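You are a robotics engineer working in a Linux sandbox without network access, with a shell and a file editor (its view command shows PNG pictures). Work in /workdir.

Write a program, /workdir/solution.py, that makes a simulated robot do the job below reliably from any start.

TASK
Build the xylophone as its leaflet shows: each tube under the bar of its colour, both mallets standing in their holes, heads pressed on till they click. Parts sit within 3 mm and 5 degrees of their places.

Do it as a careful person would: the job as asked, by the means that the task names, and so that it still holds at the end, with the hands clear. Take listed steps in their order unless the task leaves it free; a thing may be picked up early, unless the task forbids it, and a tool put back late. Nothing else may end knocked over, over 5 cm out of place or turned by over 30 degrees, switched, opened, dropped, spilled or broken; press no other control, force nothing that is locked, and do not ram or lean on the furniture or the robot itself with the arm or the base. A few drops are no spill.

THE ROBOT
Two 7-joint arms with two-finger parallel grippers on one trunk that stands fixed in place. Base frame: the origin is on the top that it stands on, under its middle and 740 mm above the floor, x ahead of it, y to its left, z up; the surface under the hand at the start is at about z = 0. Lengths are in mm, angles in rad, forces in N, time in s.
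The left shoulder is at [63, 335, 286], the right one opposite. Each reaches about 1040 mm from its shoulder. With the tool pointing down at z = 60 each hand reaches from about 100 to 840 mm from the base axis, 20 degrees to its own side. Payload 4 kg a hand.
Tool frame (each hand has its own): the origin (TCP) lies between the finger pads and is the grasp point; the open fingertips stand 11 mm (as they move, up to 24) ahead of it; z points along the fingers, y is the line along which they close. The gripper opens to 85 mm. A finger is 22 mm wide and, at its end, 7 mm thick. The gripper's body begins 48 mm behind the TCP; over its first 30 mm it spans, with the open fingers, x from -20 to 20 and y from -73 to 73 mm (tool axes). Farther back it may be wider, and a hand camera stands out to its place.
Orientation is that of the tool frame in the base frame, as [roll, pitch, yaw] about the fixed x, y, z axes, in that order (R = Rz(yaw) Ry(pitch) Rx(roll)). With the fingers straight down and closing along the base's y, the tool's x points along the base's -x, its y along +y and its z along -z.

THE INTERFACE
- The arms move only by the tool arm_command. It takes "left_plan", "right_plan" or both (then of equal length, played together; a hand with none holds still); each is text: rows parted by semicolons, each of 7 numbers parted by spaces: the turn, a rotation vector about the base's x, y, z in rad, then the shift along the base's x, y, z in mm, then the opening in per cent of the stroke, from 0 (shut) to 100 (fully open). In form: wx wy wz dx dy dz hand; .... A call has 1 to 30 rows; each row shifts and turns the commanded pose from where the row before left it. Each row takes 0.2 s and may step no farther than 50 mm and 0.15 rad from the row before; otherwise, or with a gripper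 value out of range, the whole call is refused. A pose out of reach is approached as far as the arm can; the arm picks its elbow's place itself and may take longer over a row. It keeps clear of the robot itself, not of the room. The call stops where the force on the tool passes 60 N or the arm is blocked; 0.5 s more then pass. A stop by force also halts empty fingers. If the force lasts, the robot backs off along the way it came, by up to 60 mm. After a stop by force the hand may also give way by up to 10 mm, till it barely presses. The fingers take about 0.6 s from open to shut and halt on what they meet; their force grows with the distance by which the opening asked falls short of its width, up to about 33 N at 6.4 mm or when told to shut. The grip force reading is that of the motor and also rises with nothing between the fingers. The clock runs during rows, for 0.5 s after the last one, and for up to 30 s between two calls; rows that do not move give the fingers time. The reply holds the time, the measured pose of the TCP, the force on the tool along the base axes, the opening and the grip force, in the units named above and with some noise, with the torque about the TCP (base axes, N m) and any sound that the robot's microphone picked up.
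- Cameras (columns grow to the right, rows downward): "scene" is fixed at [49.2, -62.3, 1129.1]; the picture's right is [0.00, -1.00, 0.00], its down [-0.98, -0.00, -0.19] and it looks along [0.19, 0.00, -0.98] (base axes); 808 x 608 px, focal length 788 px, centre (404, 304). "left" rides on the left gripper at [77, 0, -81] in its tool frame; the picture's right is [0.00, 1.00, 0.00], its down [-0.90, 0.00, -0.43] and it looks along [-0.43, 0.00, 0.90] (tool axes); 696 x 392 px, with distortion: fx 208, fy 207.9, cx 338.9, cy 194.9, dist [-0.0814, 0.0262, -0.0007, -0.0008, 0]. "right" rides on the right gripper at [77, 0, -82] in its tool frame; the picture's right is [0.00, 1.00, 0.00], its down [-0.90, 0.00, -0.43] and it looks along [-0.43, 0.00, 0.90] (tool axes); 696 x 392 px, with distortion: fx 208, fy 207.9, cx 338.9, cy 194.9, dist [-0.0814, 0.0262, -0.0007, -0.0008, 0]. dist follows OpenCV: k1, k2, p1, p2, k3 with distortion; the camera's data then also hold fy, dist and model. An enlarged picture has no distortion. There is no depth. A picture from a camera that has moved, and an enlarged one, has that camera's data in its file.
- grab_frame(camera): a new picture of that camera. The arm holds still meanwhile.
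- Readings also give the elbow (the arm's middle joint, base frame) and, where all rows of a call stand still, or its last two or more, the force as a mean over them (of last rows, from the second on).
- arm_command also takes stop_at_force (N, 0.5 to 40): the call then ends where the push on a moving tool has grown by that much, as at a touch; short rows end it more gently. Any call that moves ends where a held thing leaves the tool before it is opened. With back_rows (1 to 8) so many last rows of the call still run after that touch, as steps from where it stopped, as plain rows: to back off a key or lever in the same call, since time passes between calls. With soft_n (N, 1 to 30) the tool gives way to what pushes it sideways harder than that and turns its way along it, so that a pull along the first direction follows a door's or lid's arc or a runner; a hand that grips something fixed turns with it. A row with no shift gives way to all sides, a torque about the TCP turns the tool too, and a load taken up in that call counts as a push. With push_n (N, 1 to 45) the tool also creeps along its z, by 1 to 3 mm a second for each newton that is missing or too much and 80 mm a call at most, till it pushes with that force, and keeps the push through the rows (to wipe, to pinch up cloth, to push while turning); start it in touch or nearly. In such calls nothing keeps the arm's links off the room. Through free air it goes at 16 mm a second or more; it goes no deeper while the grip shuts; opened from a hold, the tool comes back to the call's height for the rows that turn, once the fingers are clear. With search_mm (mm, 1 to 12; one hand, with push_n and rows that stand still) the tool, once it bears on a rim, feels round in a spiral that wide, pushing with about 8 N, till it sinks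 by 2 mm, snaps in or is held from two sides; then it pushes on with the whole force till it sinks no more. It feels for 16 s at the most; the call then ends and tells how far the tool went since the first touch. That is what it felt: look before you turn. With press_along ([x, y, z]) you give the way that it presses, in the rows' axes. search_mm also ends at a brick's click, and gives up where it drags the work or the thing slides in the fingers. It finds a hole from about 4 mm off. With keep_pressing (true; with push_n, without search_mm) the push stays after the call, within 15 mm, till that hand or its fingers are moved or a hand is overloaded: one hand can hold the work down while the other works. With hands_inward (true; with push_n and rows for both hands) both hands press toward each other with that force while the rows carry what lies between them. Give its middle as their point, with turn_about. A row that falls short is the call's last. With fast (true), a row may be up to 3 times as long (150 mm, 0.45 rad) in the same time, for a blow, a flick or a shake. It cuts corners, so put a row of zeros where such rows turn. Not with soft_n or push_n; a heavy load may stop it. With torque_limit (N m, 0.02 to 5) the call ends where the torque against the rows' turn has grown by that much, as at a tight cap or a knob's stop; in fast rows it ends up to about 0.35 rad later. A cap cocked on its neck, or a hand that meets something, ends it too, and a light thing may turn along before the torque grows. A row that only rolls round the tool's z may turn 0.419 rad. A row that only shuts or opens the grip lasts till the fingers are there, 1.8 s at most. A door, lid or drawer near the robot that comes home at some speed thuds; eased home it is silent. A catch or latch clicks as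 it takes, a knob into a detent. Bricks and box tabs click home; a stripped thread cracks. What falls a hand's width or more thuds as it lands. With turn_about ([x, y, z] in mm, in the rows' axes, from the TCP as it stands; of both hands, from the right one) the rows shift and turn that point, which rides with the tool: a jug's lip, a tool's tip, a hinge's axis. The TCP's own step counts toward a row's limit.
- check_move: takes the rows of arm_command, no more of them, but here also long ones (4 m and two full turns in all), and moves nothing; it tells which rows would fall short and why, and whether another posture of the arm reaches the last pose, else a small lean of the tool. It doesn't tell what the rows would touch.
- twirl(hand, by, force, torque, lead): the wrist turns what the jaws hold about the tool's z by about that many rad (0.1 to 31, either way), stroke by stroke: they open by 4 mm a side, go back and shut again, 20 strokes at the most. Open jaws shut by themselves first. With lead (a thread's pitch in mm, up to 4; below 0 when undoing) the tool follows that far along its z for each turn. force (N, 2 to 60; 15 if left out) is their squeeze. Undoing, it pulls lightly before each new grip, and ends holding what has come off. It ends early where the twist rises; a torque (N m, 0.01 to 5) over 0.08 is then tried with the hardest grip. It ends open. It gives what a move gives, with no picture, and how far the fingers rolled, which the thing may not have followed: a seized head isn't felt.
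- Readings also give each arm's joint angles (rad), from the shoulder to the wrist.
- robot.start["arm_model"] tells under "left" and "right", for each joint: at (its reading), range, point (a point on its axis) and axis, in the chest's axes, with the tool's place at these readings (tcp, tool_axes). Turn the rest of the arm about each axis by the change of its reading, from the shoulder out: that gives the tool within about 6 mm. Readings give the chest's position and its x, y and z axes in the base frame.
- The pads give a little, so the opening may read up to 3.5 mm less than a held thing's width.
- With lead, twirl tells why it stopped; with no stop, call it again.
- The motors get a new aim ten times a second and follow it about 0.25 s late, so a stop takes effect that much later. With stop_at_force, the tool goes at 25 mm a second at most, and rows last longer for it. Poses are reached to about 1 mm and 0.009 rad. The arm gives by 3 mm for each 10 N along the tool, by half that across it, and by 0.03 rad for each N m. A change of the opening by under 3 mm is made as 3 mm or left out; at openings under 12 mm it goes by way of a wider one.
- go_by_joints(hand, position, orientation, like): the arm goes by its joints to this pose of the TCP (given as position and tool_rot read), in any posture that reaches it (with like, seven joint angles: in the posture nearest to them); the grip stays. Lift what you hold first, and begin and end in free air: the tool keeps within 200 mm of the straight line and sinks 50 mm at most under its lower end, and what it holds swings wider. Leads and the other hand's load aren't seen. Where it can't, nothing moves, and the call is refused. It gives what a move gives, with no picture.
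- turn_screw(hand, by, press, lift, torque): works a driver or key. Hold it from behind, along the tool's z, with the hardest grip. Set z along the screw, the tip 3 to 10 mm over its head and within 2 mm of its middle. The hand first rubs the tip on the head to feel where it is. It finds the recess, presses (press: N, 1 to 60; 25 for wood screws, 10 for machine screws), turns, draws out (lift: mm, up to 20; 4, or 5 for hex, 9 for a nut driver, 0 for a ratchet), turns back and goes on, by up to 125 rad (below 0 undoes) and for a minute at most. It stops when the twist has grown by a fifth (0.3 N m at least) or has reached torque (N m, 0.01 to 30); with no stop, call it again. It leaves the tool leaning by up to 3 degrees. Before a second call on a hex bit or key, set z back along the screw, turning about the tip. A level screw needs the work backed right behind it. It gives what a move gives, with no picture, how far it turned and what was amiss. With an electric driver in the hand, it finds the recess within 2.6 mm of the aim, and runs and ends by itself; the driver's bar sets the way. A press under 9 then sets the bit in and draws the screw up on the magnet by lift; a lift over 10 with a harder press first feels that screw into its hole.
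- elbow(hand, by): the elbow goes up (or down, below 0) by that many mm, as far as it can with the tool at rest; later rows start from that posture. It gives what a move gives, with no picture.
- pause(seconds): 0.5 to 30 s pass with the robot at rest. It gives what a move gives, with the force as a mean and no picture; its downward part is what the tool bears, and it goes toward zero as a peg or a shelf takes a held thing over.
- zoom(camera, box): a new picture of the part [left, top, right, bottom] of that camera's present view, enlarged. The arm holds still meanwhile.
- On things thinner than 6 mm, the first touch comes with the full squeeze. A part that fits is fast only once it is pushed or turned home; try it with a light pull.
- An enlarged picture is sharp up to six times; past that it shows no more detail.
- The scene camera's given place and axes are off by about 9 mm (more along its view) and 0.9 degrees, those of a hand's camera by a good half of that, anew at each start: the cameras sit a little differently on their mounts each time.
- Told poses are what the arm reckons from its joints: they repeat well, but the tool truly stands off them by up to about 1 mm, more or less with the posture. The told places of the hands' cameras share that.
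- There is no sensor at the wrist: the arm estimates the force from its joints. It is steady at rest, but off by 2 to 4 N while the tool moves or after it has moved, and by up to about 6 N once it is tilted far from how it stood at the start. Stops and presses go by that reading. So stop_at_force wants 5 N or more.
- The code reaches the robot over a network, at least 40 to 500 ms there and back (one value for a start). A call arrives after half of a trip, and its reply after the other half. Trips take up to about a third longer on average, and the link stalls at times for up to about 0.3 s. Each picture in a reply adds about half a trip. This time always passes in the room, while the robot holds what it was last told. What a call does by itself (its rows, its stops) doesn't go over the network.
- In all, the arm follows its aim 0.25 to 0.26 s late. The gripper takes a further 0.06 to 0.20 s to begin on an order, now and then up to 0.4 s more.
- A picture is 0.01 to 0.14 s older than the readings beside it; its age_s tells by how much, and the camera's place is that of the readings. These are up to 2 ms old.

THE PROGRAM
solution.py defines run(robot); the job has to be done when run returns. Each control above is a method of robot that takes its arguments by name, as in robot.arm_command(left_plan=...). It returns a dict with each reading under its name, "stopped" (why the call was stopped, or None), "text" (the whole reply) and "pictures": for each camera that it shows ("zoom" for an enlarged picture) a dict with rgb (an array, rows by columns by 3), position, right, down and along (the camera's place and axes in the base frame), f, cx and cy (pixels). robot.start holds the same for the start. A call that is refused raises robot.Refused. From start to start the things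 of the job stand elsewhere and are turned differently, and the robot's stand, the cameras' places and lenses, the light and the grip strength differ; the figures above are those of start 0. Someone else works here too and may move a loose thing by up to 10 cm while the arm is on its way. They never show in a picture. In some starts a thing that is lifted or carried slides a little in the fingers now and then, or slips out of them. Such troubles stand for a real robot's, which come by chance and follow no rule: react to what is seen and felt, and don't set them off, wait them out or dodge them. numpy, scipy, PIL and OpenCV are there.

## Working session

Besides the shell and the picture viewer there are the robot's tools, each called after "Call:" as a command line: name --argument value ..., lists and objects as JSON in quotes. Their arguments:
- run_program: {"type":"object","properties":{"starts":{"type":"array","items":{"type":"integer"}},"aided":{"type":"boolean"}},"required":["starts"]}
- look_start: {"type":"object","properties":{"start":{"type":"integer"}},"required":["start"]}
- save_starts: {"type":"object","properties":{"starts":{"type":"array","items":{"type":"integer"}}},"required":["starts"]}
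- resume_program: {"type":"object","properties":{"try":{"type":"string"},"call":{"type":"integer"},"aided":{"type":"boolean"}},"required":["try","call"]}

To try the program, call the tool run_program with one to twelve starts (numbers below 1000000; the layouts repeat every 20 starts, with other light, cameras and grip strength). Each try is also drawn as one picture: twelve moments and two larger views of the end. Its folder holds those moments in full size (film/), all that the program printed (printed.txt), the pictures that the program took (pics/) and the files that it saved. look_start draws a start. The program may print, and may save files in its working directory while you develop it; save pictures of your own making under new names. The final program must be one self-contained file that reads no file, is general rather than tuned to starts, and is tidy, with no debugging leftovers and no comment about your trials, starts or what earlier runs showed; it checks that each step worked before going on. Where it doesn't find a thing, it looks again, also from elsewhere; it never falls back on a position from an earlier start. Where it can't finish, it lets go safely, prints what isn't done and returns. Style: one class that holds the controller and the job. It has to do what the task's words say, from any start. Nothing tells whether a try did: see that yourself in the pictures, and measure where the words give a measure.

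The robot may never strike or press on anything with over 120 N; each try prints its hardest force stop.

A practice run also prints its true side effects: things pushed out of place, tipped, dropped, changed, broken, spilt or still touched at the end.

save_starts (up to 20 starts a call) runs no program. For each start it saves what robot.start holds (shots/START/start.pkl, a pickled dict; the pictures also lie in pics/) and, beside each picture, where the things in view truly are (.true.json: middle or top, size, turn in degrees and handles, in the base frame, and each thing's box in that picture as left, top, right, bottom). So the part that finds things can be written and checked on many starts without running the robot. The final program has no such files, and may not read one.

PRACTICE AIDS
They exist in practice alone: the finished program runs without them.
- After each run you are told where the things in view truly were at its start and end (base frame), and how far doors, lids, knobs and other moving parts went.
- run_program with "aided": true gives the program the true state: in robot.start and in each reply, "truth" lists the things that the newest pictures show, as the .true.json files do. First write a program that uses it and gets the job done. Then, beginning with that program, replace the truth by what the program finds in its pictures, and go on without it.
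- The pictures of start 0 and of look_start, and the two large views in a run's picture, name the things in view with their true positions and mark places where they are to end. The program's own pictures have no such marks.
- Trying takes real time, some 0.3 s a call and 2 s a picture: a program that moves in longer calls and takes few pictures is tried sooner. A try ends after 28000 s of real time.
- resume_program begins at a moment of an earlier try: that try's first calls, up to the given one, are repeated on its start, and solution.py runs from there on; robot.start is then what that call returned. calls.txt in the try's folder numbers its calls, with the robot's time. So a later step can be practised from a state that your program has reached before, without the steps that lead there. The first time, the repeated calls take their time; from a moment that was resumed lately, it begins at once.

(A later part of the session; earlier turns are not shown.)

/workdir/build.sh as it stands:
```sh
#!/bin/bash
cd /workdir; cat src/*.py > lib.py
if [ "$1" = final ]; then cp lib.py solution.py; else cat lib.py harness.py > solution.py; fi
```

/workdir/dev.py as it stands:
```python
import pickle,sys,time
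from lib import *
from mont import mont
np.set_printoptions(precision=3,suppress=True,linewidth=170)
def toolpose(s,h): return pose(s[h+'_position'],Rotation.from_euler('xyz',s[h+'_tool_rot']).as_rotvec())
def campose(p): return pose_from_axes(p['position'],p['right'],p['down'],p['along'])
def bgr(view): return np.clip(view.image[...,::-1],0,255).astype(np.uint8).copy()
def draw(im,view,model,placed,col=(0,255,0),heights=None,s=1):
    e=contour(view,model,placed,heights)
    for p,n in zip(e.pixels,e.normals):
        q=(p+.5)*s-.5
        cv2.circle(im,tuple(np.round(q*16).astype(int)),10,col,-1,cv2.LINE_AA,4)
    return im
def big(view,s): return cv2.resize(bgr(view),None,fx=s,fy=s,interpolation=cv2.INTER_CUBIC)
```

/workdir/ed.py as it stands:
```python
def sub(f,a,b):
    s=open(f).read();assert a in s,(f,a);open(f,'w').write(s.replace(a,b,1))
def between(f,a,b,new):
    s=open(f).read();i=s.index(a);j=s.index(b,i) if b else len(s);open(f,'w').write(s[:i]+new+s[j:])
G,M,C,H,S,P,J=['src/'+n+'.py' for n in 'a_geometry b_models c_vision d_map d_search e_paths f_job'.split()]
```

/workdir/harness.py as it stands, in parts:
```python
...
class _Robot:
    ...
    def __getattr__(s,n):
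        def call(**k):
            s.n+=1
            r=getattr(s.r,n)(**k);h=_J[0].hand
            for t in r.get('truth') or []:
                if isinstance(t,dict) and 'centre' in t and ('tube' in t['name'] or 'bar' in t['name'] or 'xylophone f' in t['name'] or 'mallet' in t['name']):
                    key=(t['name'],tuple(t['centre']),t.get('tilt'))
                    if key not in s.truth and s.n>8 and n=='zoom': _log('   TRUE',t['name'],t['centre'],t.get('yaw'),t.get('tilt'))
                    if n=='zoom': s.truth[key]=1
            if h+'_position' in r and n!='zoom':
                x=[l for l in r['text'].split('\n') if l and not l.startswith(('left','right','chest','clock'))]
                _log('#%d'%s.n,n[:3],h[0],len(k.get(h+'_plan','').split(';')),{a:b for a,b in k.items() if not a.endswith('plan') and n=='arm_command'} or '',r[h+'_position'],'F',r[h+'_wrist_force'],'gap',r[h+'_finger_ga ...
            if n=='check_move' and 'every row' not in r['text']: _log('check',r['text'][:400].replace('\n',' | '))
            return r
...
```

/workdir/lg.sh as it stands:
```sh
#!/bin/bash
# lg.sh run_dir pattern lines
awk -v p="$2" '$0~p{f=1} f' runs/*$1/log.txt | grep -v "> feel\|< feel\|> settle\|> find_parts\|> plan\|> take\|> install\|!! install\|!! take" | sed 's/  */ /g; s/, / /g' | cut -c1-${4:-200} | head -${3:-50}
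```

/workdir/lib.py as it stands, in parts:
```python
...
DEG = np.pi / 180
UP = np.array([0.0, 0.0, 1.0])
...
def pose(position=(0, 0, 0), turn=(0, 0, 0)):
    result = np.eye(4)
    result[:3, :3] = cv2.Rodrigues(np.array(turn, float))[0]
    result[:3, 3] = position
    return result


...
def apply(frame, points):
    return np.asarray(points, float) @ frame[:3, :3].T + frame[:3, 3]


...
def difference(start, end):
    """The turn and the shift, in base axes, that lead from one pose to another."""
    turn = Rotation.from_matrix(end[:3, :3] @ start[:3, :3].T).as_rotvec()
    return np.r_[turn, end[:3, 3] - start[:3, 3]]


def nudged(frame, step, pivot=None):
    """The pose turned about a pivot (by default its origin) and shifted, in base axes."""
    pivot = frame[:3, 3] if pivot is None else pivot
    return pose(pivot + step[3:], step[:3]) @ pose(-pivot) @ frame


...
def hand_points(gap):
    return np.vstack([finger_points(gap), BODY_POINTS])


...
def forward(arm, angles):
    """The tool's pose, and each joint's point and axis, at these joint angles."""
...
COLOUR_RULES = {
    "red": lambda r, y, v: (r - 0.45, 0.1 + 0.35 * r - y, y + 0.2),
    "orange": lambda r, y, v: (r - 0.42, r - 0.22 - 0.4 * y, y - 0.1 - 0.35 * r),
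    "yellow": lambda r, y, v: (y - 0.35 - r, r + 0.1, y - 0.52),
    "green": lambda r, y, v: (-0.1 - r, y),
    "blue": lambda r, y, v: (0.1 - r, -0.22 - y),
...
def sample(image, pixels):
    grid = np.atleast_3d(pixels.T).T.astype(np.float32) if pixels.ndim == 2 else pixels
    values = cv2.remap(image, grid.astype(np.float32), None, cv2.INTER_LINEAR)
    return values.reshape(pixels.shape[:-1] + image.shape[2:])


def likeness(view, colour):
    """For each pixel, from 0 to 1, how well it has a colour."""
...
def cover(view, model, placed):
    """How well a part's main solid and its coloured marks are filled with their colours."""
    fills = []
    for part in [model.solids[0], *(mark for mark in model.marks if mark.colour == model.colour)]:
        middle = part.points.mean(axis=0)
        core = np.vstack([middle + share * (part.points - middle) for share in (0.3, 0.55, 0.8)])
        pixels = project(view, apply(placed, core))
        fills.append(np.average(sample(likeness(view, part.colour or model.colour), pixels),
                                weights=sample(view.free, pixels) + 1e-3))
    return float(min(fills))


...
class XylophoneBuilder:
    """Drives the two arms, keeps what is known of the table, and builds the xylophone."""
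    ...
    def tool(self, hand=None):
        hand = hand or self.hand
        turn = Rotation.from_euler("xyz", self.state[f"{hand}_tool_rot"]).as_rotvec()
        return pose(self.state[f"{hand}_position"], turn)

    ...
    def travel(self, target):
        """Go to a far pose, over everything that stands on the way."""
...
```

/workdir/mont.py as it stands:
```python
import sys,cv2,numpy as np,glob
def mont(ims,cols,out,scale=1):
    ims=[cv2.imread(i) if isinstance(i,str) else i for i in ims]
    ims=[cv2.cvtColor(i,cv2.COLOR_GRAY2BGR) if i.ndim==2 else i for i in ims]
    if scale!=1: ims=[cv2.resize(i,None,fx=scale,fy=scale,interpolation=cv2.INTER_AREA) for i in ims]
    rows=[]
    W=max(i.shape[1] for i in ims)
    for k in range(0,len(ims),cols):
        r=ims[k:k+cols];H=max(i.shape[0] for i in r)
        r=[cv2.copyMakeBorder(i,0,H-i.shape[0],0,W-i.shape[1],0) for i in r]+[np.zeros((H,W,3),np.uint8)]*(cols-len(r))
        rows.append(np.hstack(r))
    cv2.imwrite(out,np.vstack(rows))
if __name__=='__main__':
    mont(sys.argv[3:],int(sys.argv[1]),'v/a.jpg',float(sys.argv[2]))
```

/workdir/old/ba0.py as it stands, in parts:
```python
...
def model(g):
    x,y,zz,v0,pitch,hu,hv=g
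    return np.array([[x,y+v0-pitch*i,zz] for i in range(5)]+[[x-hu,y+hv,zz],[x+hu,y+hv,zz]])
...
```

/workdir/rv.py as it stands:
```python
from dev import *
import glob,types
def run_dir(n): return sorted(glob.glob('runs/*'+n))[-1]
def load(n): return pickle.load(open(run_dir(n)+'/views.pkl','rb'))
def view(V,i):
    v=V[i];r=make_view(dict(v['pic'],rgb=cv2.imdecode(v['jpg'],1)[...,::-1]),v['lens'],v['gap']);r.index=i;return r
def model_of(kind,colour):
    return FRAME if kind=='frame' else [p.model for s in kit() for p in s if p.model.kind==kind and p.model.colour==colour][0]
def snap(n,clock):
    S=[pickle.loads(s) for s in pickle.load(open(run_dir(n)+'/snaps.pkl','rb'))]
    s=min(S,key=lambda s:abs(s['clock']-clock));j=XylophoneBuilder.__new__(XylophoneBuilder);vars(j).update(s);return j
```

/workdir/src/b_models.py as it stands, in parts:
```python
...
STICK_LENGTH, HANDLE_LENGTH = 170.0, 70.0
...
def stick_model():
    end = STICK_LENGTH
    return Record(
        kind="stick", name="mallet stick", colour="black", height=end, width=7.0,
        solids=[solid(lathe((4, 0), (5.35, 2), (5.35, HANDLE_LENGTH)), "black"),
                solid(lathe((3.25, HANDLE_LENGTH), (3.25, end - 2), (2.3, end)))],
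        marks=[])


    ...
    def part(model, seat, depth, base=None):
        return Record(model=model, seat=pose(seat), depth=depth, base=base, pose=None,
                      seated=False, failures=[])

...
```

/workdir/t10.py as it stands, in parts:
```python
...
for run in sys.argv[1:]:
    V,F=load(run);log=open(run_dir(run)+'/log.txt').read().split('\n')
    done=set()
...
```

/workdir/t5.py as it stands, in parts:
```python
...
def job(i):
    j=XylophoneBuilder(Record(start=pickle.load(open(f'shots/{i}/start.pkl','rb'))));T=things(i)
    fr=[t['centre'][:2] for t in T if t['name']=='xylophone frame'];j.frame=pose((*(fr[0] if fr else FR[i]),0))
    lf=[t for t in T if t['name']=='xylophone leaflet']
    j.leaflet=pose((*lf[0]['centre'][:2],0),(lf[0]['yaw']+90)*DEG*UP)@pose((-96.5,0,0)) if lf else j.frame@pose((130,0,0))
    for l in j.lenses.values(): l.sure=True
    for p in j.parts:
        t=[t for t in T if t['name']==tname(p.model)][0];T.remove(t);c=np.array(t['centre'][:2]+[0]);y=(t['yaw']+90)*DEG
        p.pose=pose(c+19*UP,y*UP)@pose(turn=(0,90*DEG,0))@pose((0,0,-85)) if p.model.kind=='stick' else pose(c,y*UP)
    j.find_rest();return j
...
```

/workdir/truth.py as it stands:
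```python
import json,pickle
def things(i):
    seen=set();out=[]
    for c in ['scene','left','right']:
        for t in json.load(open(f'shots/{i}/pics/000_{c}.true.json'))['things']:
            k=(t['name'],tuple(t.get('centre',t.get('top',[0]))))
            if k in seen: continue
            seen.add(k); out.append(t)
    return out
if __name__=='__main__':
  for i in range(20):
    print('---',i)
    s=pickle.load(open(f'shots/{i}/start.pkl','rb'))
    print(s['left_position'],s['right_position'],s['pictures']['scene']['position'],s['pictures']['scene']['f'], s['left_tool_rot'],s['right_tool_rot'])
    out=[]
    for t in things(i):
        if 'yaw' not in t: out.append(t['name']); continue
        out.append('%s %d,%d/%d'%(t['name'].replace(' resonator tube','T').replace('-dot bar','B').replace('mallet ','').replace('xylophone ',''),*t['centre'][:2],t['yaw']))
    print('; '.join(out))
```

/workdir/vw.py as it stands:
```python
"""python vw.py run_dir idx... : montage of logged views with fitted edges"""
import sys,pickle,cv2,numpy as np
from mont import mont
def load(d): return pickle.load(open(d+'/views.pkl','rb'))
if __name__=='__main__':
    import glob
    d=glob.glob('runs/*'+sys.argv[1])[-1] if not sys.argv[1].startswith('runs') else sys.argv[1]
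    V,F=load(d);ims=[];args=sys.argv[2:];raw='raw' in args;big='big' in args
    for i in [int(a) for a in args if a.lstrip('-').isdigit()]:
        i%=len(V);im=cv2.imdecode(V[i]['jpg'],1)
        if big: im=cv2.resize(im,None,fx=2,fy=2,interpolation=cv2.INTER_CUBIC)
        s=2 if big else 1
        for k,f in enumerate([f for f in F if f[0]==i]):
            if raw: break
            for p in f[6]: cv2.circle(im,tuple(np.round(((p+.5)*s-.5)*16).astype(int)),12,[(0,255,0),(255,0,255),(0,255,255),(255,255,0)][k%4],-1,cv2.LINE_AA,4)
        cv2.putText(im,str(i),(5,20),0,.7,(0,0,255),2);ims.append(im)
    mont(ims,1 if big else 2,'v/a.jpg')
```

```bash
cd /workdir && python - <<'E'
from ed import *
sub(M,'(5.35, HANDLE_LENGTH)), "black"),','(5.35, HANDLE_LENGTH)), "dark"),')
sub(S,'''        fills.append(np.average(sample(likeness(view, part.colour or model.colour), pixels),
''','''        colour = part.colour if part.colour in COLOUR_RULES else model.colour
        fills.append(np.average(sample(likeness(view, colour), pixels),
''')
E
./build.sh; (python t5.py 0 1 2 3 4 5 6 7 8 9 > /tmp/a.txt &  python t5.py 10 11 12 13 14 15 16 17 18 19 > /tmp/b.txt; wait); cat /tmp/a.txt /tmp/b.txt; python vw.py 012_start127 86 88 89 90
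```

```text
0 rt r1.8 t12 d4; ot r1.8 t12 d4; yt r1.6 t12 d4; gt r2.0 d9; bt r1.8 d15; rb r2.9 t20; ob r4.8 d6; yb l3.3 d6; gb l2.4 d6; bb l2.3 d6; bs r2.1; bs r1.0; wh r0.1; wh r0.0 14
1 rt l1.2 d4; ot l2.3 t12 d4; yt l1.3 d4; gt l1.8 d9; bt l1.8 d15; rb l0.1; ob l5.3 t20 d6; yb l2.3 d6; gb l2.7 d6; bb l2.3 d6; bs r2.0; bs r1.0; wh r0.5; wh r0.8 14
2 rt l0.6 d4; ot l1.0 d4; yt l1.1 d4; gt l2.0 d9; bt l1.8 d15; rb l0.4 t20; ob l2.4 d6; yb l2.3 d6; gb l2.3 d6; bb l2.3 d6; bs r2.0; bs r1.0; wh r0.4 t12; wh NONE 12
3 rt r1.8 t12 d4; ot r1.8 t12 d4; yt r1.3 t12 d4; gt r2.9 t25 d15; bt r1.9 d15; rb r0.4 t20; ob r5.4 t20 d6; yb r2.5 d6; gb r2.4 d6; bb r2.3 d6; bs r2.8; bs r2.9; wh r0.0; wh r0.3 14
4 rt l1.1 d4; ot l1.3 d4; yt l1.4 t12 d4; gt l1.6 d9; bt l1.9 d15; rb l0.4; ob r3.4 d6; yb l3.3 d6; gb l3.0 t20 d6; bb l2.7 t20 d6; bs r2.8; bs r1.6; wh r0.5 t12; wh r0.7 t12 13
5 rt r1.5 d4; ot r1.0 d4; yt r1.0 d4; gt l2.6 d9; bt l2.3 d15; rb l0.3; ob l2.3 d6; yb l2.3 d6; gb l2.7 t20 d6; bb l2.3 d6; bs r2.1; bs r1.1; wh r0.2; wh r0.7 t25 12
6 rt r1.6 d4; ot r1.0 d4; yt r1.0 d4; gt r2.5 t12 d15; bt r1.8 d15; rb r1.4; ob r3.6 d6; yb l4.1 d6; gb l2.3 d6; bb l2.4 d6; bs r2.2; bs r1.2; wh r0.1; wh r0.2 11
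7 rt l1.1 d4; ot l3.0 t25 d9; yt l1.0 d4; gt l1.9 d9; bt r3.2 t12 d15; rb r0.8; ob r2.9 d6; yb l3.3 d6; gb l3.5 d6; bb l3.1 t20 d6; bs r2.0; bs r1.0; wh l1.3; wh l0.4 12
8 rt r1.6 d4; ot r1.3 d4; yt r1.5 t12 d4; gt r3.2 t25 d15; bt r2.1 t12 d15; rb r1.1; ob r3.7 t20 d6; yb r2.5 d6; gb r2.5 d6; bb r2.5 d6; bs r1.0; bs r1.0; wh r0.0; wh r0.2 12
9 rt r1.6 d4; ot r3.0 t40 d15; yt r1.0 d4; gt r1.8 d9; bt r2.5 t25 d15; rb r0.1; ob r2.4 d6; yb l3.6 d6; gb l3.1 d6; bb l2.4 d6; bs r2.1; bs r1.1; wh r1.1 t40; wh r0.4 t12 12
10 rt r1.5 d4; ot r1.0 d4; yt r1.0 d4; gt r1.6 d9; bt r2.1 d15; rb l1.9; ob r6.3 t40 d6; yb r2.5 d6; gb r2.7 d6; bb l3.3 d6; bs r2.1; bs r1.1; wh r0.2; wh r0.1 14
11 rt r1.7 d4; ot r1.8 t12 d4; yt r1.6 t12 d4; gt r2.0 d9; bt r2.0 d15; rb r0.5; ob NONE; yb r2.6 d6; gb r2.5 d6; bb r2.4 d6; bs r1.1; bs r1.2; wh r0.2; wh r0.0 13
12 rt l0.5 d4; ot r2.8 t12 d4; yt l2.3 d4; gt l1.6 d9; bt r2.8 d15; rb r0.9; ob r3.9 t20 d6; yb l3.3 d6; gb l2.3 d6; bb l2.3 d6; bs r2.2; bs r1.2; wh r0.7; wh r0.0 13
13 rt l0.9 d4; ot l1.0 d4; yt l1.0 d4; gt l1.6 d9; bt r2.9 d15; rb l1.0; ob l3.1 t20 d6; yb l2.4 d6; gb l2.7 t20 d6; bb l2.5 d6; bs r3.3; bs r2.3; wh r0.6 t25; wh r0.5 13
14 rt r2.7 t12 d4; ot r2.1 t12 d4; yt r2.5 t25 d15; gt r2.3 t12 d15; bt r2.5 t25 d15; rb r2.7 t40 d3; ob NONE; yb r2.7 t20 d6; gb r2.7 t20 d6; bb r2.8 t20 d6; bs r1.1; bs r1.3; wh r0.1; wh r0.1 14
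15 rt r1.5 d4; ot r3.2 t40 d15; yt r1.5 t12 d4; gt r2.2 t12 d15; bt r1.8 d15; rb r0.9; ob r5.5 t20 d6; yb l3.7 t20 d6; gb l2.7 t20 d6; bb l2.7 t20 d6; bs r2.1; bs r1.2; wh r0.8 t25; wh r0.9 t25 12
16 rt l1.6 t12 d4; ot r2.1 d4; yt r1.1 d4; gt r1.7 d9; bt r2.2 t12 d15; rb r1.4; ob l6.3 t20 d6; yb r3.3 d6; gb r2.3 d6; bb r2.3 d6; bs r1.3; bs r1.6; wh r0.0; wh r2.2 t55 15
17 rt r1.5 d4; ot r1.0 d4; yt r1.0 d4; gt l2.8 d9; bt l2.0 d15; rb l0.0; ob l3.1 t20 d6; yb l3.1 t20 d6; gb l2.3 d6; bb l2.5 d6; bs r2.1; bs r1.1; wh r0.0; wh r0.0 12
18 rt r1.8 t12 d4; ot r1.4 t12 d4; yt r1.5 t12 d4; gt r2.0 d9; bt r2.1 d15; rb r1.0; ob r6.9 t20 d6; yb r2.6 d6; gb r2.5 d6; bb r2.5 d6; bs r1.4; bs r1.3; wh r0.3; wh r0.5 12
19 rt l0.5 d4; ot l1.1 d4; yt l1.1 d4; gt l1.9 d9; bt l1.8 d15; rb l0.5; ob NONE; yb l2.6 d6; gb r3.4 d6; bb l3.3 d6; bs r2.7; bs r1.5; wh r0.0; wh r0.7 t25 9
```

View /workdir/v/a.jpg

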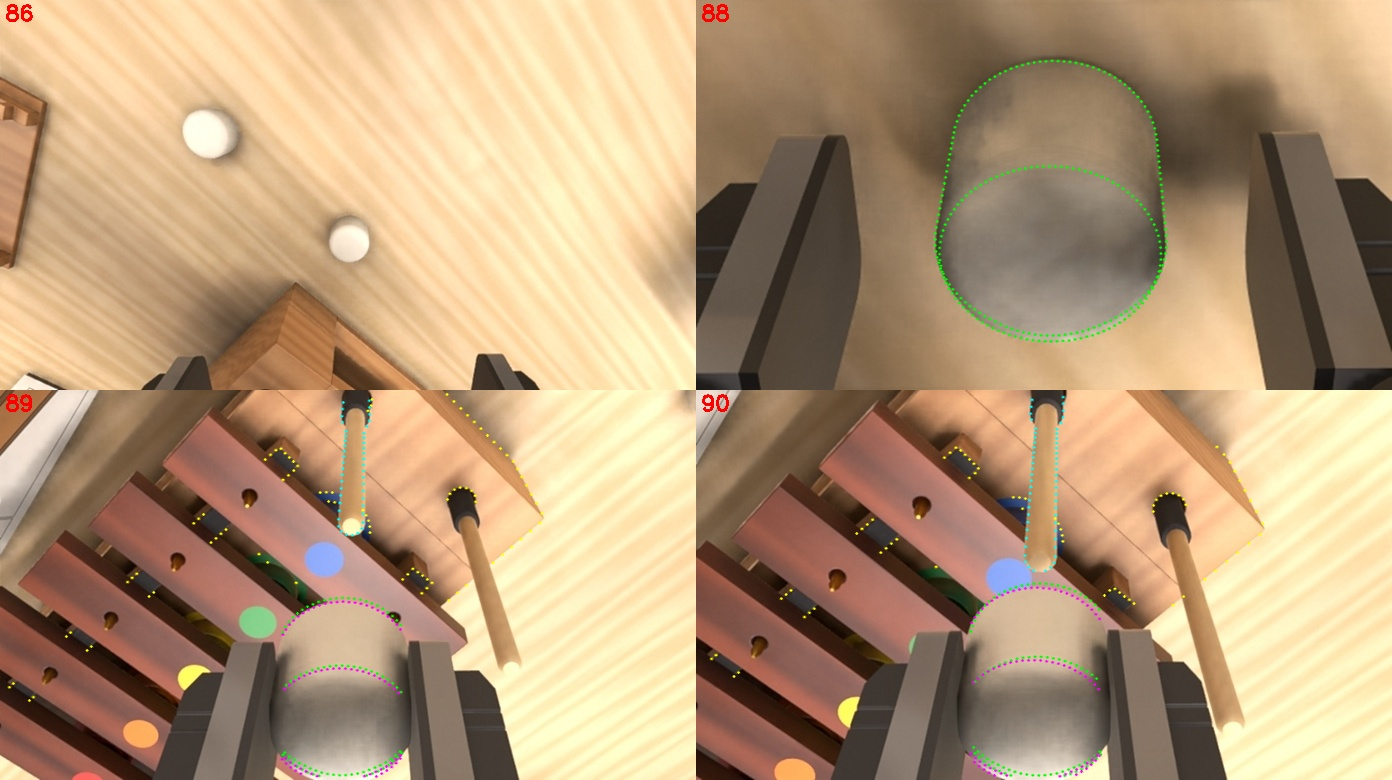

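```bash
cd /workdir && cat > t11.py <<'E'
from rv import *
from truth import things
import re
run=sys.argv[1];lay=int(run.split('start')[1])%20
j=snap(run,1e4);print('est',j.leaflet[:3,3],np.arctan2(j.leaflet[1,0],j.leaflet[0,0])/DEG)
lf=[t for t in things(lay) if t['name']=='xylophone leaflet']
L=pose((*lf[0]['centre'][:2],0),(lf[0]['yaw']+90)*DEG*UP)@pose((-96.5,0,0)) if lf else j.leaflet;print('true',L[:3,3],lf and lf[0]['yaw']+90)
from scipy.spatial import cKDTree
sheet=apply(L,[(x,y,2+x*263/193) for x in np.arange(0,194,3) for y in np.arange(-210,211,3)]);T=cKDTree(sheet)
for l in open(run_dir(run)+'/log.txt'):
    m=re.search(r'#(\d+) \w+ (\w) .*gap ([\d.]+) q ((?:-?[\d.]+ ){7})',l)
    if m:
        arm=j.arms['left' if m[2]=='l' else 'right'];q=np.array(m[4].split(),float);tool,pts,_=forward(arm,q)
        p=np.array(re.findall(r'\[([-\d., ]+)\] F',l)[0].replace(',',' ').split(),float);tool[:3,3]=p
        d=T.query(apply(tool,hand_points(round(float(m[3])))))[0];
        links=np.vstack([np.linspace(a,b,8) for a,b in zip(pts[2:],pts[3:])]);d2=T.query(links)[0].min()
        if d.min()<25 or d2<90: print(l[:110].strip(),'hand %.0f'%d.min(),hand_points(round(float(m[3])))[d.argmin()].round(),'links %.0f'%d2)
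E
python t11.py 012_start127; cat runs/012_start127/printed.txt | tail
```

```text
est [438.587 -88.817  -0.022] 6.10894296485132
true [439.029 -87.087   0.   ] 6.0
252.1    #144 arm r 6  [576.3, -341.0, 83.7] F [-2.9, 0.3, -2.0] gap 50.4 q -0.3 0.8 -0.3 1.5 0.0 1.0 -1.2 hand 14 [-59. -19. -75.] links 88
255.6    #146 arm r 8 {'stop_at_force': 8.0} [576.4, -341.2, 53.3] F [-2.4, 0.4, -0.3] gap 49.9 q -0.3 0.8 -0 hand 16 [-59.  -8. -75.] links 84
258.5    #148 arm r 1  [576.9, -341.3, 54.1] F [-2.4, 0.4, -0.3] gap 29.5 q -0.3 0.8 -0.3 1.5 0.0 0.9 -1.2 hand 16 [-59.  -8. -75.] links 84
260.4    #149 arm r 4  [576.8, -341.0, 94.3] F [-3.1, 0.1, 0.2] gap 29.5 q -0.3 0.8 -0.3 1.5 0.0 1.0 -1.2 hand 15 [-59. -19. -75.] links 88
459.3    #278 arm r 8 {'stop_at_force': 8.0} [372.5, -414.7, 32.6] F [1.3, 0.7, 1.5] gap 27.1 q 0.3 1.1 0.6 1 hand 37 [ -26.   40. -350.] links 87
462.1    #280 arm r 1  [372.6, -414.7, 33.0] F [1.3, 0.5, 1.6] gap 6.8 q 0.3 1.1 0.6 1.6 -0.2 1.3 -2.6 hand 37 [ -26.   40. -350.] links 87
503.9    #305 arm r 7  [361.6, -366.6, 62.7] F [1.5, -1.2, 0.4] gap 27.1 q 0.3 1.0 0.5 1.6 -0.2 1.4 -2.7 hand 37 [ -42.   24. -350.] links 79
506.9    #307 arm r 8 {'stop_at_force': 8.0} [361.7, -367.2, 33.2] F [1.0, 0.3, 1.1] gap 27.1 q 0.3 1.0 0.5 1 hand 45 [ -44.   16. -350.] links 79
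509.7    #309 arm r 1  [361.3, -367.1, 32.9] F [0.9, 0.3, 1.0] gap 6.8 q 0.3 1.0 0.5 1.6 -0.2 1.3 -2.7 the ri hand 45 [ -44.   16. -350.] links 79
the left hand did not get there
the mallet head is not where it was
CRASH ^^
  File "solution.py", line 949, in shift_frame
    part.pose = frame @ inverse(self.frame) @ part.pose
                ~~~~~~~~~~~~~~~~~~~~~~~~~~~~^~~~~~~~~~~
ValueError: matmul: Input operand 1 does not have enough dimensions (has 0, gufunc core with signature (n?,k),(k,m?)->(n?,m?) requires 1)
```

```bash
cd /workdir && sed -n '140,144p' runs/012_start127/calls.txt | cut -c1-400; ./lg.sh 012_start127 "#139 " 24 170; ls runs/012_start127/film runs/012_start127/pics | head -40
```

```text
140 247.4 s arm_command
141 247.7 s check_move
142 252.1 s arm_command
143 252.3 s zoom
144 255.6 s arm_command
runs/012_start127/film:
00_0s.png
01_31s.png
02_59s.png
03_101s.png
04_130s.png
05_165s.png
06_207s.png
07_262s.png
08_326s.png
09_450s.png
10_564s.png
11_677s.png

runs/012_start127/pics:
000_left.json
000_left.png
000_right.json
000_right.png
000_scene.json
000_scene.png
011_zoom.json
011_zoom.png
014_zoom.json
014_zoom.png
018_zoom.json
018_zoom.png
021_zoom.json
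021_zoom.png
028_zoom.json
028_zoom.png
032_zoom.json
032_zoom.png
036_zoom.json
036_zoom.png
039_zoom.json
039_zoom.png
043_zoom.json
043_zoom.png
047_zoom.json
```

```bash
cd /workdir && ./lg.sh 012_start127 "insert green tube" 48 170 | tail -32; python - <<'E'
import cv2,glob,numpy as np
from mont import mont
fs=sorted(glob.glob('runs/012_start127/film/*'))
ims=[cv2.imread(f) for f in fs];print(ims[0].shape)
mont([cv2.resize(ims[i],None,fx=.7,fy=.7) for i in (0,6,7,8,9,10)],3,'v/a.jpg')
E
```

```text
 232.9 #134 arm l 4 {'stop_at_force': 8.0} [327.6 -83.0 110.1] F [0.4 0.4 -1.1] gap 29.5 q 0.6 0.7 -0.6 1.6 0.5 0.9 -0.4 
 234.5 #135 arm l 1 [327.6 -83.0 110.1] F [0.3 -0.1 -1.1] gap 36.4 q 0.6 0.7 -0.6 1.6 0.5 0.9 -0.4 
 235.8 #136 arm l 4 [327.8 -83.3 135.2] F [-0.3 -0.4 -2.9] gap 36.4 q 0.6 0.7 -0.6 1.6 0.4 1.0 -0.3 
 237.3 #137 arm l 4 [327.4 -82.8 205.5] F [0.4 -1.3 -2.2] gap 36.4 q 0.6 0.6 -0.6 1.5 0.4 1.2 -0.3 
 238.9 > check_seat green tube
 238.9 TRUE green resonator tube [328.0 -80.0 64.0] 173.0 0
 238.9 fit follow_frame frame view37 at [327.1 -61.1 -0.1] d [-0. 0. 0.001] [-0.1 0.1 0. ] agree 0.85 0.49
 238.9 fit check_seat tube view37 at [327.2 -81.3 39.2] d [-0.003 -0.003 0. ] [-0. 0.8 -0.7] agree 0.97 0.90
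 238.9 < check_seat [[0.97,0.90],[-0.003 -0.003 0. -0.022 0.815 -0.7 ]]
 238.9 < plan {hand=right take={tool=<575.1 -340.5 53.3|-74 11> gap=50.00 cost=0.11} seating={tool=<330.5 -122.3 99.3|30 12> drop=15 cost=1.80} cost=3.21}
 238.9 > travel <150.0 650.0 400.0|74 0>
 238.9 #140 arm l 30 [149.3 649.4 400.3] F [-0.6 0.3 -1.8] gap 36.4 q -0.9 0.0 0.4 1.5 -0.0 1.6 0.0 
 247.4 > travel <575.1 -340.5 173.3|-74 11>
 247.4 #142 arm r 18 [574.6 -340.9 173.5] F [-0.9 -0.1 0.1] gap 85.2 q -0.3 0.7 -0.3 1.4 -0.0 1.2 -1.2 
 252.1 < find_parts [blue tube]
 252.1 < plan {hand=right take={tool=<576.7 -340.8 53.3|-75 11> gap=50.00 cost=0.11} seating={tool=<330.5 -122.3 99.3|30 12> drop=15 cost=1.80} cost=2.21}
 252.1 #144 arm r 6 [576.3 -341.0 83.7] F [-2.9 0.3 -2.0] gap 50.4 q -0.3 0.8 -0.3 1.5 0.0 1.0 -1.2 
 255.6 fit confirm tube view39 at [ 576.1 -337.9 -0. ] d [ 0. -0. -0.] [ 0.3 -0.5 -0. ] agree 0.98 1.00
 255.6 #146 arm r 8 {'stop_at_force': 8.0} [576.4 -341.2 53.3] F [-2.4 0.4 -0.3] gap 49.9 q -0.3 0.8 -0.3 1.5 0.0 0.9 -1.2 
 258.5 fit confirm tube view40 at [ 575.9 -337.9 -0. ] d [ 0. -0. -0.] [-0.2 0.1 -0. ] agree 0.99 0.97
 258.5 #148 arm r 1 [576.9 -341.3 54.1] F [-2.4 0.4 -0.3] gap 29.5 q -0.3 0.8 -0.3 1.5 0.0 0.9 -1.2 
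 260.4 #149 arm r 4 [576.8 -341.0 94.3] F [-3.1 0.1 0.2] gap 29.5 q -0.3 0.8 -0.3 1.5 0.0 1.0 -1.2 
 261.9 > insert blue tube
 261.9 > travel <330.6 -122.3 185.0|30 11>
 261.9 #151 arm r 25 [331.1 -123.0 185.3] F [-2.1 -1.4 1.1] gap 29.5 q 0.1 0.5 -0.8 1.8 0.3 1.2 -0.5 
 268.1 TRUE blue resonator tube [327.0 -125.0 152.0] -153.0 0
 268.1 fit measure_grip tube view41 at [ 327.7 -124.8 130.6] d [ 0. 0. -0.] [-0.1 0.2 0. ] agree 0.97 0.89
 268.1 fit measure_grip tube view41 at [ 326.8 -125.3 130.3] d [-0.001 0.006 0. ] [-1.1 -0.3 -0.3] agree 1.00 0.90
 268.1 fit follow_frame frame view41 at [328. -59.7 -0.1] d [-0. -0. -0.001] [ 0.9 1.3 -0. ] agree 0.93 0.29
 268.1 #153 arm r 3 [331.1 -121.5 147.8] F [-0.6 -0.4 0.2] gap 29.5 q 0.1 0.6 -0.8 1.9 0.4 1.1 -0.5 
 270.0 TRUE blue resonator tube [328.0 -124.0 115.0] -153.0 0
 270.0 fit measure_grip tube view42 at [ 328.4 -123.8 93.7] d [-0.002 -0.001 0. ] [ 0. -0. 0.] agree 0.98 0.90
(400, 640, 3)
```

View /workdir/v/a.jpg

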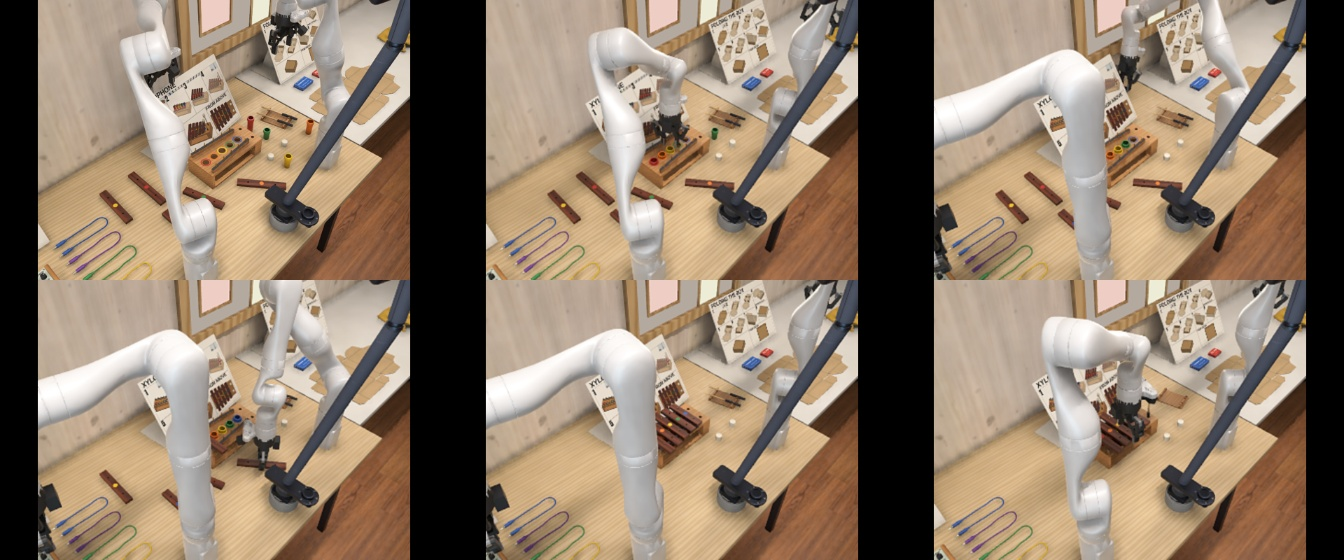

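```bash
cd /workdir && cat > t12.py <<'E'
from rv import *
from truth import things
import re
from scipy.spatial import cKDTree
run=sys.argv[1];lay=int(run.split('start')[1])%20
S=[pickle.loads(s) for s in pickle.load(open(run_dir(run)+'/snaps.pkl','rb'))]
L=S[-1]['leaflet'];T=cKDTree(apply(L,[(x,y,2+x*263/193) for x in np.arange(0,194,3) for y in np.arange(-210,211,3)]))
log=open(run_dir(run)+'/log.txt').read().split('\n');last={};hand='left'
for i,l in enumerate(log):
    m=re.search(r'#(\d+) \w+ (\w) .*gap ([\d.]+) q ((?:-?[\d.]+ ){7})',l)
    if m:
        h='left' if m[2]=='l' else 'right';arm=S[0]['arms'][h];q=np.array(m[4].split(),float);tool,pts,_=forward(arm,q)
        tool[:3,3]=np.array(re.findall(r'\[([-\d., ]+)\] F',l)[0].replace(',',' ').split(),float);last[h]=(tool,q,float(m[3]))
    m=re.search(r'> travel <(\S+) (\S+) (\S+)\|',l)
    if m:
        ends=[]
        for n in log[i+1:]:
            k=re.search(r'#(\d+) \w+ (\w) .*gap ([\d.]+) q ((?:-?[\d.]+ ){7})',n)
            if not k: break
            ends.append((k,n))
        if not ends: continue
        k,n=ends[-1];h='left' if k[2]=='l' else 'right'
        if h not in last: continue
        clock=float(l.split()[0]);s=min(S,key=lambda s:abs(s['clock']-clock));j=XylophoneBuilder.__new__(XylophoneBuilder);vars(j).update(s);j.hand=h
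        target=forward(j.arms[h],np.array(k[4].split(),float))[0];target[:3,3]=np.array(m.groups(),float)
        tool,q,gap=last[h];j.state=dict(j.state);j.state.update({h+'_position':tool[:3,3],h+'_tool_rot':Rotation.from_matrix(tool[:3,:3]).as_euler('xyz'),h+'_joint angles':q,h+'_finger_gap':gap})
        j.robot=Record(check_move=lambda **k:'');got=[];j.move=lambda *p:got.extend(p)
        try: j.travel(target)
        except RuntimeError: continue
        P=[tool]+got;best=(1e9,)
        for a,b in zip(P,P[1:]):
            for t in np.linspace(0,1,4):
                p=nudged(a,difference(a,b)*t);pts=hand_points(round(max(gap,float(k[3]))));d=T.query(apply(p,pts))[0]
                if d.min()<best[0]: best=(d.min(),p[:3,3].round(),pts[d.argmin()].round())
        if best[0]<30: print(l,best)
E
python t12.py 012_start127
```

```text
Still running in the background as job /tmp/bash_jobs.1000/652e46d79e23 (pid 3477).
```

```bash
cat /tmp/bash_jobs.1000/652e46d79e23/stdout; kill -- -$(cat /tmp/bash_jobs.1000/652e46d79e23/pid); cd /workdir; sed -i 's/d=T.query(apply(p,pts))\[0\]/d=T.query(apply(p,pts),distance_upper_bound=40)[0]/' t12.py; timeout 500 python -u t12.py 012_start127
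```

```text
 261.9    > travel <330.6 -122.3 185.0|30 11> (np.float64(13.664982242833004), array([ 577., -341.,   94.]), array([-59., -19., -75.]))
```

```bash
cd /workdir && for r in 120 124 126 127; do echo == $r; awk '/> enter/{name=$4" "$5; split($8,a,"|"); z=a[1]; printf "%s:",name; f=1} f&&/stop_at_force/{s=$0; sub(/.*8.0} \[/,"",s); split(s,b,"[],[]"); printf " %.1f%s", b[3]-z, ($0~/stopped/?"!":"")} /< enter/{f=0; print ""}' runs/012_start$r/log.txt | tr '\n' ';'; echo; done; ./lg.sh 012_start126 "insert orange bar" 30 150 | tail -22
```

```text
== 120
red tube: -6.9;orange tube: -7.4;yellow tube: -6.7;green tube: -6.8;blue tube: -7.1;red bar: -6.9;orange bar: -6.7;yellow bar: -7.1;green bar: -7.0;blue bar: -6.8;mallet stick: -1.9! -7.6;mallet stick: -1.3! -1.5! -1.3! -1.9! -1.4! -1.4! -1.5!;mallet stick: -1.9! -1.8! -1.7! -6.6;mallet head: -4.9 -0.1! -4.8! -0.2! -0.3! -4.9 -0.1!;mallet head: -5.1;
== 124
red tube: -7.1;orange tube: -6.8;yellow tube: -7.1;green tube: -6.6;blue tube: -7.0;red bar: -6.6;orange bar: -7.2;yellow bar: -6.6;green bar: -2.7! -0.4! 0.2! 0.4! 0.4! 0.1! -6.8;blue bar: -7.3;mallet stick: -6.6;mallet stick: -6.5;mallet head: -5.8;
== 126
red tube: -6.6;orange tube: -6.6;yellow tube: -6.5;green tube: -7.2;blue tube: -7.3;red bar: -6.9;orange bar: -6.3;yellow bar: -7.0;green bar: -7.3;blue bar: -1.8! -6.6;mallet stick: -6.0;mallet stick: -1.0! -7.2;mallet head: -4.7 -0.8! -4.6 0.0! -0.2! -0.2! -5.0;mallet head: -5.3;
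== 127
red tube: -7.3;orange tube: -6.7;yellow tube: -6.7;green tube: -7.3;blue tube: -7.3;red bar: -7.6;orange bar: -6.8;yellow bar: -6.8;green bar: -6.4;blue bar: -7.4;mallet stick: -1.3! -6.8;mallet stick: -0.5! -0.6! -0.4! -6.7;mallet head: -4.8 -0.3! -5.4;
 288.0 TRUE orange-dot bar [379.0 -47.0 137.0] -90.0 1
 288.0 fit measure_grip bar view56 at [377.8 -47.1 131.1] d [-0. -0. -0.001] [ 0. 0. -0.] agree 0.97 0.58
 288.0 fit measure_grip bar view56 at [378.2 -47.1 131.4] d [-0. 0. -0.] [0.4 0. 0.3] agree 0.99 0.55
 288.0 fit follow_frame frame view56 at [ 377.9 -110.3 0.1] d [-0. 0. -0.] [0.3 0.1 0. ] agree 0.86 0.24
 288.0 > enter orange bar <430.2 -47.3 140.0|0 0>
 288.0 #208 arm r 2 [429.9 -47.2 143.9] F [-0.8 -0.6 -0.7] gap 27.9 q 0.5 0.6 -0.3 1.7 0.2 0.9 -0.8 
 289.2 #209 arm r 6 {'stop_at_force': 8.0} [429.9 -47.2 133.7] F [-1.0 -1.0 0.7] gap 27.9 q 0.5 0.6 -0.3 1.7 0.2 0.9 -0.8 
 291.0 < enter True
 291.0 #210 arm r 2 {'stop_at_force': 8.0} [430.0 -47.6 126.9] F [0.2 -0.4 0.5] gap 27.9 q 0.5 0.6 -0.3 1.7 0.2 0.9 -0.8 
 291.9 #211 arm r 1 [430.0 -47.4 127.0] F [0.3 -0.8 0.8] gap 34.0 q 0.5 0.6 -0.3 1.7 0.2 0.9 -0.9 
 292.9 #212 arm r 4 [429.7 -46.6 153.0] F [0.7 -0.1 -1.6] gap 34.0 q 0.5 0.5 -0.3 1.7 0.2 0.9 -0.8 
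 294.2 #213 arm r 4 [429.9 -47.1 223.3] F [0.0 -0.9 -1.2] gap 34.0 q 0.4 0.5 -0.3 1.6 0.2 1.1 -0.8 
 295.6 > check_seat orange bar
 295.6 TRUE orange-dot bar [379.0 -48.0 100.0] -90.0 0
 295.6 fit follow_frame frame view57 at [ 377.6 -110.1 0.1] d [0. 0. 0.001] [-0.3 0.2 0. ] agree 0.86 0.35
 295.6 fit check_seat bar view57 at [375.7 -47.8 90.9] d [0.001 0.012 0.002] [-1.9 -0.6 -3.2] agree 0.81 0.87
 295.6 < check_seat [[0.81,0.87],[ 0.001 0.012 0.002 -1.858 -0.64 -3.217]]
 295.6 < plan {hand=left take={tool=<476.3 306.6 26.9|2 0> gap=48.00 cost=0.00} seating={tool=<449.6 -89.0 121.0|0 0> drop=6 cost=2.28} cost=4.30}
 295.6 > travel <150.0 -650.0 400.0|-74 0>
 295.6 #216 arm r 27 [149.7 -649.7 400.0] F [1.7 1.3 0.2] gap 34.0 q -0.7 0.0 0.6 1.5 -0.0 1.6 0.0 
 302.7 > travel <476.3 306.6 146.9|2 0>
 302.7 #218 arm l 17 [477.0 306.8 146.2] F [-0.1 0.7 -0.9] gap 85.3 q 0.1 0.4 0.1 1.9 -0.0 0.8 -0.1 
```

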